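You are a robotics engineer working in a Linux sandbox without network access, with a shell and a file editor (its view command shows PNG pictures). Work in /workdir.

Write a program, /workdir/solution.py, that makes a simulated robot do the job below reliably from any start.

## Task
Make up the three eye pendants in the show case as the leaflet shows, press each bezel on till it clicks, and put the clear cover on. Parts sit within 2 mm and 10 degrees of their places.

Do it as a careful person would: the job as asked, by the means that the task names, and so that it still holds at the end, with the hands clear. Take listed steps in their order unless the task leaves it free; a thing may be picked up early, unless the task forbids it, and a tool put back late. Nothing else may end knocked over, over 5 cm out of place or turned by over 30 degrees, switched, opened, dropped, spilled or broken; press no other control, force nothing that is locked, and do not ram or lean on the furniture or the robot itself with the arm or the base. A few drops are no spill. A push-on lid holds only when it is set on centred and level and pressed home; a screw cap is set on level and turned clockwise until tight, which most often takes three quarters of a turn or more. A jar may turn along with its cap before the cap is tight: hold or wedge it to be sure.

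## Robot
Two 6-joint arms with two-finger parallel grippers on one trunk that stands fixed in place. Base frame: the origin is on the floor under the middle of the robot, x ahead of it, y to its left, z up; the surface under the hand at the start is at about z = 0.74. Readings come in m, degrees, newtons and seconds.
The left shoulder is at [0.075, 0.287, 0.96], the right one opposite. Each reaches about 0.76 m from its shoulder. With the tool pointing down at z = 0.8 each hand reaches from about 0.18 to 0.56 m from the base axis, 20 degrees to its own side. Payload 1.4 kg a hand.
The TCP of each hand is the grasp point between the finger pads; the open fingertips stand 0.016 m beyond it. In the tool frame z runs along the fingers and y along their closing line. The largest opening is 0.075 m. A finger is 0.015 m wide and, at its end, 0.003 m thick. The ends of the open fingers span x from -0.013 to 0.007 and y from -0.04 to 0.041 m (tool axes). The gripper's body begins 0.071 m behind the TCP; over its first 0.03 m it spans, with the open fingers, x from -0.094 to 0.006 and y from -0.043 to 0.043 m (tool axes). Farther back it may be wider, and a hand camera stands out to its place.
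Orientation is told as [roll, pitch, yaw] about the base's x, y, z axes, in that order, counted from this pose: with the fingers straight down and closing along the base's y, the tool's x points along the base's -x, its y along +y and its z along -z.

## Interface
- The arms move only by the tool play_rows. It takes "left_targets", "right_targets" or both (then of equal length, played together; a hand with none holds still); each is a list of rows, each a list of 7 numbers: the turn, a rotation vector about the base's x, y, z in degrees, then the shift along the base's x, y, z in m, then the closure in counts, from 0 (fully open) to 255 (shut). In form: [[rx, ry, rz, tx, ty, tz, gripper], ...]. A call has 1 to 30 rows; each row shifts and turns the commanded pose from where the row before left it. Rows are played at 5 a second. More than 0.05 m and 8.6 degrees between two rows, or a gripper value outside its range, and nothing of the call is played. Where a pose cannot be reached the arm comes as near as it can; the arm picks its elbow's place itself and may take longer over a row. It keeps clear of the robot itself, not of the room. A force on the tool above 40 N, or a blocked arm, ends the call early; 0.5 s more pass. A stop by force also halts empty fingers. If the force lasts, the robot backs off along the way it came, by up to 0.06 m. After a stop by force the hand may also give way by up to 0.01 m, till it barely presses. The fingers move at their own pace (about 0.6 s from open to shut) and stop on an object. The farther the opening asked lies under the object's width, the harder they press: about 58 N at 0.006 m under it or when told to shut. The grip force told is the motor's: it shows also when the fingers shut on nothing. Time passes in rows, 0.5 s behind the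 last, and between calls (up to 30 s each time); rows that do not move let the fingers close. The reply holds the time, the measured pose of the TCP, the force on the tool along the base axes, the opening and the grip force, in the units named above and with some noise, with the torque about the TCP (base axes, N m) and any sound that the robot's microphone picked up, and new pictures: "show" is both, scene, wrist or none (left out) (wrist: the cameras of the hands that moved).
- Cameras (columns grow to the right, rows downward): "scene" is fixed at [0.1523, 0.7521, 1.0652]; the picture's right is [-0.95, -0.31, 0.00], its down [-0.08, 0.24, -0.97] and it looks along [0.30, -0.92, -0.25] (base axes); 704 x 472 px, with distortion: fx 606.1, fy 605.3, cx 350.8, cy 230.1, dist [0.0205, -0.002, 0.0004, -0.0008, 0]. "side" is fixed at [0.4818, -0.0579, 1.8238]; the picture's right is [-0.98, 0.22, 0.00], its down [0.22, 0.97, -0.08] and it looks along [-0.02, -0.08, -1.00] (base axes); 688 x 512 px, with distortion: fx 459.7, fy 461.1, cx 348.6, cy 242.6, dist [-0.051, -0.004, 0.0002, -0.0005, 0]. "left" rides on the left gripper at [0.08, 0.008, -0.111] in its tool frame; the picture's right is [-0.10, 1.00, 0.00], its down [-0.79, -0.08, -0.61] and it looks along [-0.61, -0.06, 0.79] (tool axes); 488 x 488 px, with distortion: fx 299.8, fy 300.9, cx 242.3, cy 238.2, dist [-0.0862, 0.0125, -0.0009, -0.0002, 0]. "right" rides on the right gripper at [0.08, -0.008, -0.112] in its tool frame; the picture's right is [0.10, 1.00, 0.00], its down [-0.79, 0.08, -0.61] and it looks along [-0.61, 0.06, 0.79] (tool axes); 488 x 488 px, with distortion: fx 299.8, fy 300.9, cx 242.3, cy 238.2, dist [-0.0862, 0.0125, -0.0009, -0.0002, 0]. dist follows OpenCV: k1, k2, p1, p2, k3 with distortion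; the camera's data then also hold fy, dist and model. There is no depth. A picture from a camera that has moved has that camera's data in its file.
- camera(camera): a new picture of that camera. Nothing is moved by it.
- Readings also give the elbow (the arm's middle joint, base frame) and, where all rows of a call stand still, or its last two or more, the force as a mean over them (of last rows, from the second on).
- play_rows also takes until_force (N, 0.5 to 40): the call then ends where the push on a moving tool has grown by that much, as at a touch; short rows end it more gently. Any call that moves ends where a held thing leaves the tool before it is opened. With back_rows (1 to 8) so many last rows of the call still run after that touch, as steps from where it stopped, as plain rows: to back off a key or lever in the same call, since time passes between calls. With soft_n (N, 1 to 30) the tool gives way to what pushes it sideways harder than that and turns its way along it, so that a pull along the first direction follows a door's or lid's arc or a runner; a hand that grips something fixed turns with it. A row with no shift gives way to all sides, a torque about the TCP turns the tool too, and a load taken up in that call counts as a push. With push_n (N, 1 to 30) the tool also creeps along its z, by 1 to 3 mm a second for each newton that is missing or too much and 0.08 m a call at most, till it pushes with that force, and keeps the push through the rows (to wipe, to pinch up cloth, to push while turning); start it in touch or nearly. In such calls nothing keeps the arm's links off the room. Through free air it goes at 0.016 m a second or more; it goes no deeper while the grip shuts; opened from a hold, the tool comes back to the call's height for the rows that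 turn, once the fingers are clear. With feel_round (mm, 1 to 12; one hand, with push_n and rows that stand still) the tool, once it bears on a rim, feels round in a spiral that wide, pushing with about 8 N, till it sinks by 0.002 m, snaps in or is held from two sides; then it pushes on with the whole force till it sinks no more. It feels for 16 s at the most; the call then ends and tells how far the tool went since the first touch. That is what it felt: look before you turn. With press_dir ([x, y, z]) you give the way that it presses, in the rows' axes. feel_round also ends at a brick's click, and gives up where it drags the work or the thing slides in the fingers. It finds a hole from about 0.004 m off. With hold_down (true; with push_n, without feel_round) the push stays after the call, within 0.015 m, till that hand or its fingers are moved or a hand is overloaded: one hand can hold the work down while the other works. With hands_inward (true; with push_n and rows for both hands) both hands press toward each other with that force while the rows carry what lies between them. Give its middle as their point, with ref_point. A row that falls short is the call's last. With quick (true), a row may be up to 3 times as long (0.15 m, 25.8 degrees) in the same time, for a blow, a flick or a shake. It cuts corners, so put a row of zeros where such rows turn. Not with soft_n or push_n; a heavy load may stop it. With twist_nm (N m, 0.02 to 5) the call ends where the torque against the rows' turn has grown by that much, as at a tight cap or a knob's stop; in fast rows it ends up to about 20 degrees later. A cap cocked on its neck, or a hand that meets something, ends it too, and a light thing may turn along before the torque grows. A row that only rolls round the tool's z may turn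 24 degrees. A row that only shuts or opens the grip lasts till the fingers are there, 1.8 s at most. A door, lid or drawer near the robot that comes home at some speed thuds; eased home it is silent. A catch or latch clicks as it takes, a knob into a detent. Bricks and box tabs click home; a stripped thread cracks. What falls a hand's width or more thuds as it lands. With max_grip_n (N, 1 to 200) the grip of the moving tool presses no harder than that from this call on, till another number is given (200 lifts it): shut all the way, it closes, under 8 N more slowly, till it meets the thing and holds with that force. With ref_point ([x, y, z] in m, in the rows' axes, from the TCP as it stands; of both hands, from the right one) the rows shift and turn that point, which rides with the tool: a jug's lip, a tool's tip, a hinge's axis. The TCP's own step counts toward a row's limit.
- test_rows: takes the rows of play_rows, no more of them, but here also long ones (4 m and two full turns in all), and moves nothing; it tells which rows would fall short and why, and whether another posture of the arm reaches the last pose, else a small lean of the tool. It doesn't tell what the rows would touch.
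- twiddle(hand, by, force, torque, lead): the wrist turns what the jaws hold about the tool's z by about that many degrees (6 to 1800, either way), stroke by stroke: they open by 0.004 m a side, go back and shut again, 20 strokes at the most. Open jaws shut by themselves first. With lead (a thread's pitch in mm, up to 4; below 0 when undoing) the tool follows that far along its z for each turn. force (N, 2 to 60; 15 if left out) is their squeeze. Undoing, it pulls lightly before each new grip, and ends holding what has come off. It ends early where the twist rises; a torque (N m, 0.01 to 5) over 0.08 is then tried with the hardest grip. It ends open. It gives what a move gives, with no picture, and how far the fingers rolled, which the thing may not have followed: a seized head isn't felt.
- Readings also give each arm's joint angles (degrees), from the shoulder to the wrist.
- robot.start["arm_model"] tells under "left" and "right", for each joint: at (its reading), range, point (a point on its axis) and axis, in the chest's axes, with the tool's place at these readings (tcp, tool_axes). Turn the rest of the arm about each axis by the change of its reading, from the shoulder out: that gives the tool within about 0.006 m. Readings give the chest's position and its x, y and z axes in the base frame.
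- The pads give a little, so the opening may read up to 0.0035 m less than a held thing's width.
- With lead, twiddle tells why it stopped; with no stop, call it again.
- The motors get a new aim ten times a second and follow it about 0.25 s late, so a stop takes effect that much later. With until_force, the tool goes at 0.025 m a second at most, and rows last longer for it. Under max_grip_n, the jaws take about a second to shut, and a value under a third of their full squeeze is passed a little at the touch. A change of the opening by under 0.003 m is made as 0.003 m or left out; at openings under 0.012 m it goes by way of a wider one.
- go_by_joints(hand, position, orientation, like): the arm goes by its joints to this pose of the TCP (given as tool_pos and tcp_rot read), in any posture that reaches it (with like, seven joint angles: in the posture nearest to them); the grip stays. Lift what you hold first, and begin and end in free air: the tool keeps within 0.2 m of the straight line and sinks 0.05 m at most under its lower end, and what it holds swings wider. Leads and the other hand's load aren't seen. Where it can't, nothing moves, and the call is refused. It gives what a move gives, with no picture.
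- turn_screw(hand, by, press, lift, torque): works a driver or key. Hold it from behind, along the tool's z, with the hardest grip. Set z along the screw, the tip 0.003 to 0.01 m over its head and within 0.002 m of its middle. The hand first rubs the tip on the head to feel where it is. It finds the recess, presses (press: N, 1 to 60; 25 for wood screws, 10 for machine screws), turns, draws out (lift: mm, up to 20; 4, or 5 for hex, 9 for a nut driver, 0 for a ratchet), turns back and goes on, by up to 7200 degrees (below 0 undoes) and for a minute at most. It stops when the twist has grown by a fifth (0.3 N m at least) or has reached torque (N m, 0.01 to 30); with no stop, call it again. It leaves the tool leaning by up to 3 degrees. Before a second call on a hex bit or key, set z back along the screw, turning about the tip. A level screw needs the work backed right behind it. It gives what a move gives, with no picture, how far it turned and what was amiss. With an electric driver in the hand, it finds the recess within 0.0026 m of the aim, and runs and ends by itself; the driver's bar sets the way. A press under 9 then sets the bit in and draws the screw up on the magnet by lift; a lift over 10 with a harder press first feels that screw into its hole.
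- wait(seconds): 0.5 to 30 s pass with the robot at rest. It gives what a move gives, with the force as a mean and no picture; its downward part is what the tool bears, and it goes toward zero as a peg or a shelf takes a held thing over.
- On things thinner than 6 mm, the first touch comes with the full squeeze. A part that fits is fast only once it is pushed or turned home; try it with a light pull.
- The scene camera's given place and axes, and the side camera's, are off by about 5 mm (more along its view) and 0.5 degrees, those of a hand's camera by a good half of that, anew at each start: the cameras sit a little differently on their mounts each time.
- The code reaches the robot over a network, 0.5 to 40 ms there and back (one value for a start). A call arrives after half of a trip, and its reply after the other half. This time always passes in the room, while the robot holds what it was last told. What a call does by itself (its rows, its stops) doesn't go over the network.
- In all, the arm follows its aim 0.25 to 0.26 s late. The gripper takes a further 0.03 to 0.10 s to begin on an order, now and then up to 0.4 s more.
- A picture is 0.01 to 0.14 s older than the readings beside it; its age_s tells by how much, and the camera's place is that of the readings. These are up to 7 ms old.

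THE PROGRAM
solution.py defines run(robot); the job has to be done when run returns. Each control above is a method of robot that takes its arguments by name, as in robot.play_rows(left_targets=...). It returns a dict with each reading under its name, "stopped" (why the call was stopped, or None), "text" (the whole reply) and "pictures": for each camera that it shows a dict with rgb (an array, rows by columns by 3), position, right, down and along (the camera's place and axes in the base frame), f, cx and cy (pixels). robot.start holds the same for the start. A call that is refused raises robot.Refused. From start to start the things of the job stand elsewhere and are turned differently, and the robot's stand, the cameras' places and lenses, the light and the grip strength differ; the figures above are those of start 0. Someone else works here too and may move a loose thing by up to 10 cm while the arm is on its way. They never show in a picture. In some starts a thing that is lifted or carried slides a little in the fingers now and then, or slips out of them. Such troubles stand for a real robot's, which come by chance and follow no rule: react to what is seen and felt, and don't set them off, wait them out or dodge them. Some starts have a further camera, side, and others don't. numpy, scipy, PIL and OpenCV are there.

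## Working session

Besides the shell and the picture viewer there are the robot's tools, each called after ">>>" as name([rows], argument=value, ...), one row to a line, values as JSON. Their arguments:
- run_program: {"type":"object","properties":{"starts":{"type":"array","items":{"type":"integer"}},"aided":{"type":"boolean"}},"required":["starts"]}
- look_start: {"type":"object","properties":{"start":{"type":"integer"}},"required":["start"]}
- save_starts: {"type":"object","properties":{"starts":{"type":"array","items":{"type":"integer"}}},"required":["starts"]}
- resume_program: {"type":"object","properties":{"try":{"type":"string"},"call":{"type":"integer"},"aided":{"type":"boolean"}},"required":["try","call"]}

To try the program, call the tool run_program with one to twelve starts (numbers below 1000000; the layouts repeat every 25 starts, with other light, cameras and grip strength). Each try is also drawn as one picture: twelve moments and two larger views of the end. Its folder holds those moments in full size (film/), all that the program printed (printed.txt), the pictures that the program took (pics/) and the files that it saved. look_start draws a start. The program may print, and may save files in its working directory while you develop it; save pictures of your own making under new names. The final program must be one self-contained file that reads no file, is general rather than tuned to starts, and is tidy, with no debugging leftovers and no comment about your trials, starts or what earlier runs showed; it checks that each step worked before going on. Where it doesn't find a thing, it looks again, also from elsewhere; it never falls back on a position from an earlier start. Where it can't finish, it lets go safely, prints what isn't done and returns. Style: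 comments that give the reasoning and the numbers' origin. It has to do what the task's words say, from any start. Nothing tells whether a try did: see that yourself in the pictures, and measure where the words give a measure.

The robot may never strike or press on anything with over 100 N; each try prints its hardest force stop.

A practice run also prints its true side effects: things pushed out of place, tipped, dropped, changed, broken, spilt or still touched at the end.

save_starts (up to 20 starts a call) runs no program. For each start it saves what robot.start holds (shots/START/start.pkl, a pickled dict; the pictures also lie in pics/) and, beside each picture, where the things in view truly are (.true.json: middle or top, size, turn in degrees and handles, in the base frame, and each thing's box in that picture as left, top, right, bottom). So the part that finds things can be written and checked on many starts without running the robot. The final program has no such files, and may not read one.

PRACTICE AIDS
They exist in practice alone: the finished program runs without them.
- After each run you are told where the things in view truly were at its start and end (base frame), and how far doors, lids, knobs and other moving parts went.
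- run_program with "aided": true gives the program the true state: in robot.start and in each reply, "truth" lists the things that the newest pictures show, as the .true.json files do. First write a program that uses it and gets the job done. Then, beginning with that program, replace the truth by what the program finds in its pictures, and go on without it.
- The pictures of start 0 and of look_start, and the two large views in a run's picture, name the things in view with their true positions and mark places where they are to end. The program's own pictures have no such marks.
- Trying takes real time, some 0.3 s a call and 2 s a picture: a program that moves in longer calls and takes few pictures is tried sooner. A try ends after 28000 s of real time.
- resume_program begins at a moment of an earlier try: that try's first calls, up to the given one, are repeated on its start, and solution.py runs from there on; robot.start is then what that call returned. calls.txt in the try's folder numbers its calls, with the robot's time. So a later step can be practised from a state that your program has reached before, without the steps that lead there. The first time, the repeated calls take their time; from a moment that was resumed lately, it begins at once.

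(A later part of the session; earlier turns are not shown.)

>>> run_program(starts=[9,18,0,12], aided=true)

```text
start 9: the program ran to its end; ended at 797 s after 545 calls; force stops 0; side effects: pendant lid is still touched; picture: runs/021_start9/film.png
truly, at the start (base frame, m): show case middle [0.377, 0.059, 0.755], turned 103.0 degrees; locket back middle [0.452, -0.114, 0.744], turned 102.0 degrees; locket eye middle [0.372, 0.327, 0.746], turned 29.0 degrees; locket back middle [0.499, -0.23, 0.744], turned 13.0 degrees; locket eye middle [0.381, 0.234, 0.746], turned -145.0 degrees; locket back middle [0.524, -0.013, 0.744], turned -49.0 degrees; locket eye middle [0.529, 0.147, 0.746], turned -50.0 degrees; case cover middle [0.676, 0.368, 0.766], turned 122.0 degrees; snap bezel middle [0.566, -0.189, 0.745], turned 78.0 degrees; snap bezel middle [0.264, -0.02, 0.745], turned 137.0 degrees; snap bezel middle [0.502, -0.347, 0.745], turned -146.0 degrees; drying board middle [0.46, 0.285, 0.747], turned -90.0 degrees
truly, at the end (base frame, m): show case middle [0.332, 0.109, 0.755], turned 106.0 degrees; locket back middle [0.347, 0.055, 0.77], turned 108.0 degrees; locket eye middle [0.351, 0.056, 0.778], turned -12.0 degrees; locket back middle [0.331, 0.109, 0.77], turned 104.0 degrees; locket eye middle [0.335, 0.11, 0.778], turned -174.0 degrees; locket back middle [0.315, 0.161, 0.77], turned 108.0 degrees; locket eye middle [0.319, 0.163, 0.778], turned -61.0 degrees; case cover middle [0.676, 0.373, 0.766], turned 122.0 degrees; snap bezel middle [0.351, 0.056, 0.776], turned 117.0 degrees; snap bezel middle [0.335, 0.11, 0.776], turned 138.0 degrees; snap bezel middle [0.319, 0.163, 0.776], turned -74.0 degrees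; clay horn middle [0.624, 0.53, 0.76], turned -90.0 degrees; clay horn middle [0.566, 0.53, 0.76], turned -90.0 degrees; clay horn middle [0.508, 0.53, 0.76], turned -90.0 degrees; drying board middle [0.46, 0.285, 0.747], turned -90.0 degrees; clay eyelid middle [0.613, 0.636, 0.757], turned -87.0 degrees
CRASH                                                 ^^^^^^^^^^^^^^^^^^^^^^^^^^^^^
RuntimeError: dev cap

start 18: the program ran to its end; ended at 830 s after 561 calls; force stops 0; side effects: none; picture: runs/021_start18/film.png
truly, at the start (base frame, m): show case middle [0.347, -0.203, 0.755], turned -3.0 degrees; locket back middle [0.556, -0.29, 0.744], turned 180.0 degrees; locket eye middle [0.574, 0.018, 0.746], turned 65.0 degrees; locket back middle [0.38, -0.303, 0.744], turned -36.0 degrees; locket eye middle [0.551, 0.209, 0.746], turned 149.0 degrees; locket back middle [0.541, -0.372, 0.744], turned 124.0 degrees; locket eye middle [0.624, 0.136, 0.746], turned -46.0 degrees; case cover middle [0.351, -0.016, 0.766], turned 67.0 degrees; snap bezel middle [0.618, -0.237, 0.745], turned 174.0 degrees; snap bezel middle [0.521, -0.164, 0.745], turned -171.0 degrees; snap bezel middle [0.491, -0.084, 0.745], turned 80.0 degrees; drying board middle [0.505, 0.209, 0.747], turned -82.0 degrees
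truly, at the end (base frame, m): show case middle [0.347, -0.203, 0.755], turned -3.0 degrees; locket back middle [0.291, -0.198, 0.77], turned -3.0 degrees; locket eye middle [0.291, -0.202, 0.778], turned 95.0 degrees; locket back middle [0.347, -0.201, 0.77], turned -2.0 degrees; locket eye middle [0.347, -0.206, 0.778], turned 80.0 degrees; locket back middle [0.404, -0.204, 0.77], turned -5.0 degrees; locket eye middle [0.403, -0.209, 0.778], turned -92.0 degrees; case cover middle [0.35, -0.016, 0.766], turned 68.0 degrees; snap bezel middle [0.291, -0.203, 0.776], turned -142.0 degrees; snap bezel middle [0.347, -0.206, 0.776], turned -171.0 degrees; snap bezel middle [0.403, -0.209, 0.776], turned 24.0 degrees; clay horn middle [0.45, 0.43, 0.76], turned -90.0 degrees; drying board middle [0.505, 0.209, 0.747], turned -82.0 degrees; clay horn middle [0.508, 0.43, 0.76], turned -90.0 degrees; clay horn middle [0.566, 0.43, 0.76], turned -90.0 degrees; dragon eye middle [0.45, 0.555, 0.75], turned -65.0 degrees
CRASH                                                 ^^^^^^^^^^^^^^^^^^^^^^^^^^^^^
RuntimeError: dev cap

start 0: the program ran to its end; ended at 860 s after 594 calls; force stops 0; side effects: pendant lid is still touched; picture: runs/021_start0/film.png
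truly, at the start (base frame, m): show case middle [0.56, -0.04, 0.755], turned -82.0 degrees; locket back middle [0.564, -0.315, 0.744], turned -163.0 degrees; locket eye middle [0.418, -0.084, 0.746], turned -24.0 degrees; locket back middle [0.358, -0.172, 0.744], turned 165.0 degrees; locket eye middle [0.378, 0.284, 0.75], turned 85.0 degrees; locket back middle [0.413, -0.406, 0.744], turned -103.0 degrees; locket eye middle [0.381, 0.073, 0.746], turned 158.0 degrees; case cover middle [0.575, 0.21, 0.766], turned -75.0 degrees; snap bezel middle [0.703, -0.366, 0.745], turned -13.0 degrees; snap bezel middle [0.586, -0.192, 0.745], turned 145.0 degrees; snap bezel middle [0.505, -0.467, 0.745], turned -143.0 degrees; drying board middle [0.424, 0.198, 0.747], turned -82.0 degrees
truly, at the end (base frame, m): show case middle [0.558, -0.043, 0.755], turned -82.0 degrees; locket back middle [0.553, 0.014, 0.77], turned -78.0 degrees; locket eye middle [0.548, 0.013, 0.778], turned -2.0 degrees; locket back middle [0.56, -0.043, 0.77], turned -85.0 degrees; locket eye middle [0.556, -0.043, 0.778], turned 75.0 degrees; locket back middle [0.568, -0.098, 0.77], turned -82.0 degrees; locket eye middle [0.563, -0.098, 0.778], turned 126.0 degrees; case cover middle [0.577, 0.21, 0.766], turned -75.0 degrees; snap bezel middle [0.548, 0.013, 0.776], turned 26.0 degrees; snap bezel middle [0.556, -0.043, 0.776], turned 134.0 degrees; snap bezel middle [0.563, -0.098, 0.776], turned -157.0 degrees; drying board middle [0.424, 0.198, 0.747], turned -82.0 degrees; clay horn middle [0.566, 0.43, 0.76], turned -90.0 degrees; clay horn middle [0.624, 0.43, 0.76], turned -90.0 degrees; clay horn middle [0.508, 0.43, 0.76], turned -90.0 degrees; clay horn middle [0.45,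 0.43, 0.76], turned -90.0 degrees
CRASH                                                 ^^^^^^^^^^^^^^^^^^^^^^^^^^^^^
RuntimeError: dev cap

start 12: the program ran to its end; ended at 927 s after 605 calls; force stops 0; side effects: pendant lid is still touched; picture: runs/021_start12/film.png
truly, at the start (base frame, m): show case middle [0.506, 0.008, 0.755], turned 11.0 degrees; locket back middle [0.476, -0.406, 0.744], turned 162.0 degrees; locket eye middle [0.56, 0.114, 0.746], turned -157.0 degrees; locket back middle [0.515, -0.279, 0.744], turned 180.0 degrees; locket eye middle [0.468, 0.304, 0.746], turned 75.0 degrees; locket back middle [0.381, -0.342, 0.744], turned -118.0 degrees; locket eye middle [0.372, 0.114, 0.746], turned -68.0 degrees; case cover middle [0.606, 0.276, 0.766], turned -83.0 degrees; snap bezel middle [0.558, -0.109, 0.745], turned -36.0 degrees; snap bezel middle [0.425, -0.238, 0.745], turned -174.0 degrees; snap bezel middle [0.556, -0.2, 0.745], turned -30.0 degrees; drying board middle [0.46, 0.185, 0.747], turned -90.0 degrees; clay horn middle [0.45, 0.43, 0.76], turned -90.0 degrees; clay horn middle [0.508, 0.43, 0.76], turned -90.0 degrees; clay horn middle [0.566, 0.43, 0.76], turned -90.0 degrees
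truly, at the end (base frame, m): show case middle [0.506, 0.009, 0.755], turned 11.0 degrees; locket back middle [0.451, 0.0, 0.77], turned 11.0 degrees; locket eye middle [0.452, -0.005, 0.778], turned -127.0 degrees; locket back middle [0.506, 0.01, 0.77], turned 8.0 degrees; locket eye middle [0.507, 0.005, 0.778], turned 45.0 degrees; locket back middle [0.561, 0.021, 0.77], turned 10.0 degrees; locket eye middle [0.562, 0.017, 0.778], turned -69.0 degrees; case cover middle [0.608, 0.276, 0.766], turned -83.0 degrees; snap bezel middle [0.452, -0.005, 0.776], turned -16.0 degrees; snap bezel middle [0.507, 0.006, 0.776], turned -109.0 degrees; snap bezel middle [0.562, 0.017, 0.776], turned -10.0 degrees; clay horn middle [0.624, 0.43, 0.76], turned -90.0 degrees; clay horn middle [0.566, 0.43, 0.76], turned -90.0 degrees; drying board middle [0.46, 0.185, 0.747], turned -90.0 degrees; clay horn middle [0.508, 0.43, 0.76], turned -90.0 degrees; clay horn middle [0.45, 0.43, 0.76], turned -90.0 degrees
CRASH                                                 ^^^^^^^^^^^^^^^^^^^^^^^^^^^^^
RuntimeError: dev cap
```

```bash
cd /workdir; ls; ls runs | tail -20; wc -l src/*.py
```

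```text
an1.py
an2.py
an3.py
an4.py
an5.py
an7.py
build.py
casebundle.py
casefit.py
casetool.py
data.py
dev.py
dev_log.py
e1.py
e10.py
e11.py
e2.py
e3.py
e4.py
e5.py
e6.py
e7.py
e8.py
e9.py
ed.py
explib.py
kin.py
lay.py
lay2.py
mock.py
o.sh
pics
pm.py
pv.py
reach.py
runs
sheet.py
shots
solution.py
src
start0
t1.py
t10.py
t11.py
t12.py
t13.py
t14.py
t15.py
t16.py
t17.py
t18.py
t19.py
t2.py
t20.py
t21.py
t22.py
t23.py
t3.py
t4.py
t5.py
t6.py
t7.py
t8.py
t9.py
tmp
vis.py
why.py
013_start15
013_start23
014_start19
014_start23
014_start6
015_start15
015_start23
015_start48
016_start9
017_start9
018_start9
019_start12
019_start9
020_start0
020_start18
020_start9
021_start0
021_start12
021_start18
021_start9
  131 src/a_base.py
  185 src/b_arm.py
  309 src/c_view.py
   94 src/d_case.py
  324 src/e_parts.py
  250 src/f_plan.py
  565 src/g_job.py
 1858 total
```

```bash
cd /workdir; cat src/g_job.py
```

```text
# ---------------------------------------------------------------- the job

# The leaflet: with the rings' gaps away from the reader, from left to right.
LEAFLET = {"back": ("gold", "silver", "black"), "eye": ("green", "blue", "orange"),
           "bezel": ("gold", "silver", "black")}
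# Height of a held part's underside when it, or the fingers beside it, come to rest over its place.
LANDING = {"back": RING_TOP, "eye": 34.5 * MM, "bezel": 31.5 * MM, "cover": BASE_TOP}
# How far off a part may land: well within what was seen to slip into place once it is let go.
LEEWAY = {"back": 1.3 * MM, "eye": 1.0 * MM, "bezel": 1.8 * MM, "cover": 1.3 * MM}
# Postures (bearing, reach, height, lean) from which one hand camera sees its half of the table.
SWEEP = [(2, 0.30, 0.97, 0), (2, 0.46, 0.96, 12), (2, 0.54, 0.94, 28),
         (26, 0.54, 0.94, 28), (30, 0.46, 0.96, 12), (34, 0.31, 0.97, -8)]


def lifted(pose, height):
    return frame(origin=height * Z) @ pose


class Job:
    def __init__(self, robot):
        self.robot = robot
        self.arms = [Arm(robot, name) for name in ("left", "right")]
        self.rig = Rig(robot, self.arms)
        self.parts = [Part(kind, colour, seat) for kind, colours in LEAFLET.items()
                      for colour, seat in zip(colours, SEATS)] + [Part("cover", "gold")]
        self.planner = Planner(self.rig, self.arms, self.parts)
        self.arm = self.arms[0]     # the arm at work; the other is parked
        self.in_hand = None         # the part in its jaws
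        self.held = None            # that part's pose in the tool's frame
        self.trying = None          # (arm, point, yaw, lean) of the grip under way
        self.refuted = []           # (part, place) where a close look did not bear a sighting out
        self.sweeps = 0
        self.case_known = False
        self.clicked = set()        # the bezels that have snapped on

    # -------- looking

    def use(self, arm):
        if self.arm is not arm:
            self.arm.park()
        self.arm = arm

    def look(self):
        view = View(self.rig, self.arm, self.robot.camera(camera=self.arm.name)["pictures"][self.arm.name])
        dbg(rig=self.rig.state.copy(), contents=list(self.rig.contents))  #DBG
        self.planner.see(view)
        return view

    def look_at(self, point, **options):
        self.arm.travel(view_posture(self.rig, self.arm, point, **options))
        return self.look()

    def nearest_arm(self, point):
        """The arm for a look at this point; the busy one, unless the other is much nearer."""
        return min(self.arms, key=lambda arm: max(0.5, norm((point - SHOULDER * [1, arm.side, 1])[:2]))
                   - 0.03 * (arm is self.arm))

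    def sweep(self):
        """Pictures of the whole table, each time from somewhere else."""
        turn_by, views = (0, 14, 7)[self.sweeps % 3], []
        self.sweeps += 1
        for arm in sorted(self.arms, key=lambda arm: arm is not self.arm):
            self.use(arm)
            arm.grip(WIDEST)
            for bearing, reach, height, lean in SWEEP:
                arm.travel(arm.posture((bearing + turn_by) * DEG, reach, height, lean * DEG))
                views.append(self.look())
        return views

    def find_case(self, views=None):
        for _ in range(3):
            found = spot_case(views or self.sweep())
            if found:
                self.rig.put_case(found[1].pose)
                learn_case(*found)
                self.case_known = True
                return
            views = None
        raise Lost("the show case is nowhere to be seen")

    def see_case(self, point=(0, 0, PAD_TOP), **options):
        """A close view of this point of the case, and the case's pose as that view has it."""
        for retry in range(4):
            if not self.case_known:
                self.find_case()
            place = carry(self.rig.case, point)
            view = self.look_at(place, **options)
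            fit = follow_case(view)
            if fit and norm(carry(self.rig.case, point) - place) < 0.025:
                return view, view.pose @ fit.seen
            if not fit:
                self.case_known = bool(follow_case(self.look_at(place, clearance=0.17)))
                options["clearance"] = 0.1 + 0.02 * retry
        raise Trouble("the show case does not show clearly")

    def survey(self):
        """Learn the arms' errors from their fingertips and from the case, and find the parts."""
        for arm in self.arms:
            arm.park()
        views = self.sweep()
        for arm in self.arms:
            find_fingertips(self.rig, arm, [view for view in views if view.arm is arm])
        self.find_case(views)
        for arm in (self.arm, *(arm for arm in self.arms if arm is not self.arm)):
            self.use(arm)
            # The first look is from high up, as the arm may be centimetres off till then.
            self.see_case(clearance=0.14)
            for swing in (-50 * DEG, 50 * DEG):
                self.see_case(swing=swing, lean=20 * DEG)
            self.see_case()
        # Where no wall shows, there is room at least as far as the right camera sees the table.
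        clear, wall = max(wall_foot(view) for view in views if view.arm.side < 0)
        self.arms[1].lane[0] = (wall if clear > 0.3 else -0.6) + 0.012
        dbg(" wall", clear, wall)  #DBG
        # The first map was drawn with the errors still in it.
        self.planner.bare[:] = False
        for view in views:
            self.planner.see(view)
        self.identify(views)
        return True

    def identify(self, views):
        """Give each loose part its best sighting. One that falls on a better one of another part counts less."""
        loose = [part for part in self.parts if not part.seated]
        found = sorted(([score, part, pose] for view in views for part in loose for score, pose in sightings(view, part)
                        if not any(other is part and norm((pose[:3, 3] - place)[:2]) < 0.025
                                   for other, place in self.refuted)), key=lambda entry: entry[0])
        for part in loose:
            part.pose, part.perched = None, False
        while found and found[-1][0] > 0.22:
            score, part, part.pose = found.pop()
            dbg(" found", part.name, score, part.pose[:3, 3] * 1e3)  #DBG
            found = sorted(([score * (0.6 if norm((pose - part.pose)[:2, 3]) < 0.025 else 1), other, pose]
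                            for score, other, pose in found if other is not part), key=lambda entry: entry[0])

    def locate(self, part):
        """Take a close look at a loose part. If it is not where it was, look round for it."""
        for _ in range(4):
            if part.pose is None:
                self.identify(self.sweep())
                self.refuted = self.refuted[-3:]
                continue
            self.use(self.nearest_arm(part.pose[:3, 3]))
            self.arm.grip(WIDEST)
            for swing in (0, 45 * DEG, -45 * DEG):
                place = part.grip_point
                view = self.look_at(place, swing=swing)
                seen = sorted(sightings(view, part), key=lambda entry: -entry[0])[:2]
                before = part.pose
                if any(score > 0.2 and examine(view, part, pose) for score, pose in seen):
                    if norm((part.grip_point - place)[:2]) < 0.05:
                        self.planner.see(view, part)
                        return
                else:
                    part.pose, part.perched = before, False
                    if swing and not seen:
                        break
            self.refuted.append((part, part.pose[:3, 3]))
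            part.pose = None
        raise Lost(f"the {part.name} is nowhere to be seen")

    # -------- handling

    def miss(self, goal, points, q=None):
        """How far these points of the tool are from where they are in the goal pose (base axes)."""
        return carry(self.rig.tool(self.arm, q), points) - carry(goal, points)

    def aim(self, goal, leeway, points=TIP[None], gap=9 * MM):
        """Stop where the shoulder joint alone will bring the tool down on the goal; gives the height left.

        Friction scatters the end of each move by about 1 mm, so it is repeated till it comes out well.
        """
        arm = self.arm
        q = self.rig.joints(arm, goal)
        q[1] -= gap / arm.lever(q)
        arm.follow(np.linspace(arm.q, q, 5)[1:])
        for retry in range(6):
            if retry:
                arm.follow([arm.raised(q, 0.012), arm.raised(q, 0.006), q])
            height = self.miss(goal, points)[:, 2].mean()
            off = self.miss(goal, points, arm.q + np.eye(6)[1] * height / arm.lever(arm.q))
            dbg("    aim", retry, off[:, :2].ravel() * 1e3, height * 1e3)  #DBG
            if norm(off[:, :2], axis=1).max() < leeway * (1 + 0.1 * retry):
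                break
        return height

    def track(self, part, reach):
        """Look again at a part below the hand."""
        view = self.look()
        fit = fit_part(view, part, part.pose, square(reach, 1.2 * MM))
        dbg("   track", fit.share, fit.lug, (fit.pose - part.pose)[:3, 3] * 1e3, part=part.name, pose=fit.pose, stage="track")  #DBG
        if fit.share < (0.35 if part.perched else 0.5):
            raise Trouble(f"the {part.name} is not where it was")
        part.pose = fit.pose
        return view

    def straddle(self, part, yaw, lean):
        """Bring the open fingers down on either side of the part.

        Only a picture taken down there tells truly where the part is between them.
        """
        arm = self.arm
        arm.grip(2 * part.radius + ROOM)
        arm.travel(self.rig.joints(arm, lifted(grip_pose(yaw, lean, part.grip_point), 0.04)))
        self.track(part, 0.02)
        for retry in range(4):
            if retry:
                arm.rise(0.018)
            gap = self.aim(grip_pose(yaw, lean, part.grip_point), 2 * MM, gap=14 * MM)
            if part.perched:
                arm.sink(gap)
            else:
                arm.land(gap)
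            view = self.track(part, 0.009)
            above = arm.tip_height() - part.grip_point[2]
            if not part.perched and abs(above) > 4.5 * MM and not retry:
                continue
            if not part.perched and abs(above) <= 4.5 * MM:
                # Fingertips and part stand on the same surface, which is surer than the part's apparent size.
                part.pose = along_sight(view, part.pose, part.pose[2, 3] + above, part.height - 4 * MM)
            off = turn(Z, -yaw) @ self.miss(grip_pose(yaw, lean, part.grip_point), TIP)
            dbg("   straddle", off * 1e3, above * 1e3, (arm.tip_height() - TABLE) * 1e3, arm.force)  #DBG
            if above > (4 if part.perched else 4.5) * MM and retry:
                raise Trouble(f"a finger has landed on something beside the {part.name}")
            part.perched |= above < -4.5 * MM
            if abs(off[0]) < (2.5 if part.kind == "eye" else 3.5) * MM and abs(off[1]) < 4 * MM and -6 * MM < off[2] < 4 * MM:
                return
        raise Trouble(f"the fingers do not come down round the {part.name}")

    def holds(self, part):
        """The pads give by about 1.3 mm. A tilted part may be caught short of its full width."""
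        short = 2 * part.radius - 1.3 * MM - self.arm.opening
        return self.arm.closure == 255 and -1.5 * MM < short < (5.5 if part.perched else 1.5) * MM

    def pick(self, part, yaw, lean):
        arm, rig = self.arm, self.rig
        self.trying = arm, part.grip_point, yaw, lean
        self.straddle(part, yaw, lean)
        held = inv(rig.tool(arm)) @ part.pose
        if not part.perched:
            rig.touch(arm, TABLE + part.grip_height)
        arm.grip(0, 25)
        dbg("   gripped", arm.opening * 1e3, arm.squeeze)  #DBG
        if not self.holds(part):
            raise Trouble(f"the jaws shut to {arm.opening / MM:.0f} mm, which is not the {part.name}")
        held[:3, 3] -= carry(held, (part.height - 4 * MM) * Z)[1] * Y       # the jaws centre it
        self.in_hand, self.held = part, held
        arm.rise(0.04)
        if not part.perched:
            view, pose = self.look(), rig.tool(arm) @ held
            shifts = np.outer(np.arange(-6, 6.1, 0.5) * MM, pose[:3, :3].T @ level(yaw))
            fit = fit_part(view, part, pose, shifts, half=15 * DEG)
            self.held = inv(rig.tool(arm)) @ along_sight(view, fit.pose, pose[2, 3], part.height - 4 * MM)
            dbg("   in hand", fit.share, fit.lug, twist_of(inv(held) @ self.held) * np.repeat([1 / DEG, 1e3], 3), arm.opening * 1e3, part=part.name, pose=fit.pose, stage="held")  #DBG
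            if fit.share < 0.45:
                raise Trouble(f"the {part.name} does not lie level in the jaws")
        if not self.holds(part):
            raise Trouble(f"the {part.name} has slipped")

    def holding_pose(self, yaw, lean, point):
        """The tool pose that has the held part's underside at this point."""
        axes = hand_axes(yaw, lean)
        return frame(axes, point - axes @ self.held[:3, 3])

    def carry_to(self, part, goal):
        """Travel there with the part in hand, or with empty fingers if it is None."""
        self.arm.travel(self.rig.joints(self.arm, goal), TABLE + 0.075 + (part.grip_height if part else 0))
        if part and not self.holds(part):
            raise Trouble(f"the {part.name} has slipped")

    def let_go(self, part):
        part.pose, self.in_hand = upright(self.rig.tool(self.arm) @ self.held), None
        self.arm.grip(2 * part.radius + 10 * MM)
        try:
            self.arm.rise(0.03)
        except Trouble:     # a part that drops as the jaws open is reported as a stop
            self.arm.rise(0.03)

    def put_down(self, part, yaw, lean, spot):
        self.trying = self.arm, spot, yaw, lean
        goal = self.holding_pose(yaw, lean, spot)
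        self.carry_to(part, lifted(goal, 0.03))
        self.arm.land(self.aim(goal, 5 * MM, gap=14 * MM))
        self.let_go(part)
        part.pose[2, 3], part.perched = TABLE, False

    def seat_pose(self, part, yaw, lean, case):
        """The tool pose, of about this yaw, that has the held part over its place in the case."""
        point = carry(case, (*part.home[:2, 3], LANDING[part.kind]))
        if part.kind in ("back", "cover"):
            facing = heading((self.holding_pose(yaw, lean, point) @ self.held)[:3, 0])
            yaw += wrap(heading(case[:3, 0]) - facing, np.pi if part.kind == "cover" else 2 * np.pi)
        goal = self.holding_pose(yaw, lean, point)
        if norm((self.rig.tool(self.arm, np.clip(self.rig.joints(self.arm, goal), LOWEST, HIGHEST)) - goal)[:3, 3]) > MM:
            raise Trouble(f"the {part.name}'s place is out of reach with this grip")
        return goal

    def hover(self, goal_for, height, part=None):
        """Go to this height over a goal in the case, and give the goal as a picture from there has it.

        goal_for gives the tool's pose for a pose of the case; part is the part in hand, if any.
        """
        arm, rig = self.arm, self.rig
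        for _ in range(3):
            goal = goal_for(rig.case)
            self.carry_to(part, lifted(goal, height))
            view = self.look()
            if part:
                self.see_held(view, part)
            rig.loosen_case(MM, 0.3 * DEG)
            fit = follow_case(view)
            if not fit:
                self.case_known = False
                raise Trouble("the case is not where it was")
            before, goal = goal, goal_for(view.pose @ fit.seen)
            if norm((goal - before)[:3, 3]) < 0.015:
                return goal
        raise Trouble("the case does not stay in one place")

    def see_held(self, view, part):
        """Make sure that the held part has not slid, and mask it in the view."""
        pose = self.rig.tool(self.arm) @ self.held
        still = Fit(view, any_colour(part.round_edges), pose, spread(DEG, 1e-3, 2 * MM, 2 * MM), (4, 2, 1.5))
        still.pose = along_sight(view, still.pose, pose[2, 3], part.height - 4 * MM)
        dbg("   still", still.share, (inv(pose) @ still.pose)[:3, 3] * 1e3, self.arm.opening * 1e3, part=part.name, pose=pose, stage="still")  #DBG
        if norm((still.pose - pose)[:3, 3]) > 3 * MM or still.share < 0.3:
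            raise Trouble(f"the {part.name} has slid in the jaws")
        shape = part.shape(9 * MM if part.kind == "back" else 0)
        view.hand |= view.covered([carry(inv(self.rig.mount(self.arm)) @ self.held, shape)], 2)

    def put_in(self, part, yaw, lean):
        """Set the held part down right over its place, and let it drop the last few millimetres."""
        arm, cover = self.arm, part.kind == "cover"
        self.trying = arm, carry(self.rig.case, part.home[:3, 3]), yaw, lean
        goal = self.hover(lambda case: self.seat_pose(part, yaw, lean, case), 0.05 if cover else 0.035, part)
        points = carry(self.held, np.outer([-1, 1], X) * COVER_HALF[0] * cover)
        for retry in range(4):
            if retry:
                arm.rise(0.016)
            gap = self.aim(goal, 0.7 * LEEWAY[part.kind], points, 15 * MM if part.kind in ("bezel", "cover") else 8 * MM)
            arm.sink(gap + 2 * MM)
            if self.miss(goal, points)[:, 2].mean() > 1.5 * MM:
                arm.sink(4 * MM)
            off = self.miss(goal, points)
            dbg("   landed", off.ravel() * 1e3, arm.force)  #DBG
            if norm(off[:, :2], axis=1).max() < LEEWAY[part.kind] * (1 + 0.2 * retry) and off[:, 2].mean() < 3.5 * MM:
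                self.let_go(part)
                return
        raise Trouble(f"the {part.name} does not come down in its place")

    def rest_on(self, part, point, opening, own=0):
        """Rest the fingertips on this point (in the case's frame) of a part in the case."""
        arm, yaw, lean = self.planner.touch(part, carry(self.rig.case, point), opening, self.arm, own)
        self.use(arm)
        self.trying = arm, carry(self.rig.case, point), yaw, lean
        arm.grip(opening)
        goal = self.hover(lambda case: grip_pose(yaw, lean, carry(case, point) + 2 * MM * level(yaw)), 0.035)
        arm.sink(self.aim(goal, 1.3 * MM, gap=12 * MM) + 4 * MM)
        dbg("   rests", self.miss(goal, TIP) * 1e3, arm.force, arm.name, yaw / DEG, lean / DEG)  #DBG

    def nudge(self, part, off):
        """A part that has caught on its seat's rim is slid toward the middle till it drops in."""
        way = -off / norm(off)
        # On an eye the fingertips bear on the dome's far side, where they cannot slip off ahead.
        beside = (off - way * (7 * MM if part.kind == "eye" else 0)) @ self.rig.case[:3, :3]
        self.rest_on(part, carry(part.home, part.height * Z) + beside, 31 * MM if part.kind == "bezel" else 0)
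        start = self.rig.tool(self.arm)
        for force in (1, 2, 3, 4):
            self.arm.push(force * way - 3 * Z, rows=2)
            dbg("   drag", force, self.miss(start, TIP) @ way * 1e3)  #DBG
            if self.miss(start, TIP) @ way > norm(off) + 3 * MM:
                break
        self.arm.push(0 * Z)
        self.arm.rise(0.03)

    def take_back(self, part, off):
        """Lift a back or bezel that lies badly out of its seat, and put it on the table for a fresh start."""
        part.pose = frame(origin=off) @ self.rig.case @ part.home
        own = self.planner.grip_costs(part, heading(part.pose[:3, 0])) + (level(YAWS + np.pi / 2) @ off / MM)[:, None] ** 2
        # At this opening the fingertips come to rest on the brass ring, and so do not grip it.
        self.rest_on(part, (*(inv(self.rig.case) @ part.pose)[:2, 3], RING_TOP), 46 * MM, own)
        self.arm.grip(0, 25)
        dbg("   took", self.arm.opening * 1e3)  #DBG
        if not (32 if part.kind == "back" else 38.6) * MM < self.arm.opening < 42 * MM:
            # Without its bezel a pendant is narrower: then the bezel has to be looked for.
            self.mark(part, part.kind == "back" or self.arm.opening > 42 * MM)
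            raise Trouble(f"the jaws do not get hold of the {part.name} in the case")
        self.in_hand, self.held = part, inv(self.rig.tool(self.arm)) @ part.pose
        self.mark(part, False)
        self.arm.rise(0.04)
        self.set_aside(part)

    def set_aside(self, part):
        """Put the held part down on the nearest free spot."""
        tool, part.perched = self.rig.tool(self.arm), True
        yaw = heading(tool[:3, 1]) - np.pi / 2
        lean = np.arctan2(tool[:3, 2] @ level(yaw), -tool[2, 2])
        end_yaw, spot = self.planner.refuge(self.arm, part, lean, heading((tool @ self.held)[:3, 0]) - yaw)
        self.put_down(part, end_yaw, lean, spot)

    def draw_nearer(self, part):
        arm, goal, pull = self.planner.stretch(part)
        self.use(arm)
        arm.grip(0, 25)
        before = part.pose
        arm.travel(self.rig.joints(arm, lifted(goal, 0.035)))
        self.track(part, 0.02)
        goal = frame(origin=(part.pose - before)[:3, 3]) @ goal
        arm.land(self.aim(goal, 3 * MM, gap=16 * MM))
        dbg("   hooked", self.miss(goal, TIP) * 1e3, arm.force)  #DBG
        # Aiming 6 mm under the touch makes the soft joints press with 2 to 3 N.
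        arm.follow([arm.shifted(arm.q, pull * share - 6 * MM * Z) for share in np.linspace(0.1, 1, 10)], free=False)
        part.pose = frame(origin=0.8 * pull) @ part.pose
        arm.rise(0.04)

    # -------- the steps; each gives True once its aim is reached, and else is called again

    def step_toward(self, part, seat):
        """One move of a part that has just been looked at. True if it was let go over its seat."""
        move = self.planner.move(part, seat)
        dbg(heights=np.uint8(self.planner.heights * 1e3), at=part.pose)  #DBG
        if move is None:
            self.draw_nearer(part)
            return False
        arm, yaw, lean, end_yaw, spot = move
        dbg("  move", part.name, arm.name, yaw / DEG, lean / DEG, end_yaw / DEG, spot, "perched" * bool(part.perched))  #DBG
        self.use(arm)
        self.pick(part, yaw, lean)
        if spot is None:
            self.put_in(part, end_yaw, lean)
        else:
            self.put_down(part, end_yaw, lean, spot)
        return spot is None

    def lay_flat(self, part):
        """An eye that lies on something may hide or pin another part, so it is set aside first."""
        self.locate(part)
        if part.perched:
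            self.step_toward(part, None)
            return False
        return True

    def fit_in(self, part):
        if not part.seated:
            if not self.case_known:
                self.see_case()
            self.locate(part)
            if not self.step_toward(part, self.rig.case @ frame(origin=(*part.home[:2, 3], LANDING[part.kind]))):
                return False
            self.mark(part, True)
        return self.settle(part) and (part.kind != "bezel" or self.press(part))

    def mark(self, part, seated):
        part.seated = seated
        self.rig.contents = [carry(other.home, other.shape(2 * MM)) for other in self.parts if other.seated]

    def settle(self, part):
        """See that a part which was let go over its seat lies right. False if it has to be put in anew."""
        for retry in range(5):
            self.trying = None
            self.arm.grip(WIDEST)
            badness, off = off_home(part, [self.see_case(carry(part.home, part.height * Z), swing=swing * DEG, lean=10 * DEG)
                                           for swing in np.array([-50, 50]) + (0, 20, -20)[retry % 3]])
            dbg("  check", part.name, badness, None if off is None else off * 1e3, stage="check", part=part.name)  #DBG
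            if badness < 1 + 0.1 * retry:
                return True
            if off is None and retry == 0:
                continue
            if off is None or part.kind == "cover" or retry == 4:
                break
            if part.kind != "eye" and (retry >= 2 or norm(off) < 1.5 * MM):
                self.take_back(part, off)
                return False
            self.nudge(part, off)
        # The click is a surer sign of a bezel than its looks.
        if part.kind == "bezel" and self.press(part, tries=1):
            return True
        self.mark(part, False)
        part.pose = self.rig.case @ part.home
        return False

    def press(self, part, tries=3):
        """Press on a bezel on both sides of the eye, harder and harder, till it snaps. False if it doesn't."""
        for retry in range(tries):
            if part in self.clicked:
                break
            # 31 mm puts the fingertips on the bezel's flat top, clear of the dome.
            before = sum(arm.snaps for arm in self.arms)
            try:
                self.rest_on(part, carry(part.home, part.height * Z), 31 * MM)
                for force in range(4, 31, 3):
                    # A share away from the shoulder takes load off the wrist, whose motors are the softest.
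                    self.arm.push(force * ((0.3, 0.45, 0.15)[retry] * level(self.arm.q[0]) - Z), rows=2)
                    if sum(arm.snaps for arm in self.arms) > before:
                        break
                dbg("   press", force, self.arm.force)  #DBG
            finally:
                if sum(arm.snaps for arm in self.arms) > before:
                    self.clicked.add(part)
            self.arm.push(0 * Z)
            self.arm.rise(0.03)
            if part not in self.clicked:
                self.planner.failures.append(self.trying)
        if part not in self.clicked and tries > 1:
            self.take_back(part, np.zeros(3))
        return part in self.clicked

    def recover(self):
        """After a trouble: put down what is still held, and get the hand clear."""
        arm, part = self.arm, self.in_hand
        if self.trying:
            self.planner.failures.append(self.trying)
        arm.push(0 * Z)
        if part and arm.opening > part.radius:
            self.set_aside(part)
        elif part:
            self.let_go(part)
            part.pose[2, 3], part.perched = TABLE, False
        else:
            if arm.closure == 255 and arm.opening > 5 * MM:
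                arm.grip(arm.opening + 8 * MM)
            arm.rise(0.03)

    def persist(self, step, *part):
        """Repeat a step till it is done, clearing up after each trouble."""
        patience, trouble = 12, None
        while patience > 0:
            try:
                if trouble:
                    self.recover()
                trouble = self.trying = None
                dbg(step.__name__, *[p.name for p in part])  #DBG
                if step(*part):
                    return
            except (Trouble, self.robot.Refused) as latest:
                dbg("TROUBLE", str(latest)[:200])  #DBG
                trouble = latest
            patience -= 6 if isinstance(trouble, Lost) else 1
        raise Trouble(trouble or f"the {part[0].name} does not go into its place")

    def withdraw(self):
        """Leave the hands empty and clear of the work."""
        for step in (self.recover, self.recover, self.arm.park):
            try:
                if step == self.arm.park or self.in_hand:
                    step()
            except (Trouble, self.robot.Refused) as trouble:
                print(f"While clearing away, {trouble}.")


def run(robot):
    job = Job(robot)
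    undone = list(job.parts)
    try:
        job.persist(job.survey)
        for part in job.parts:
            if part.kind == "eye":
                job.persist(job.lay_flat, part)
        while undone:
            job.persist(job.fit_in, undone[0])
            undone.pop(0)
        print("The three pendants are made up and the cover is on.")
    except Trouble as trouble:
        print(f"Stopped, because {trouble}. Not in place: {', '.join(part.name for part in undone)}.")
    job.withdraw()
```

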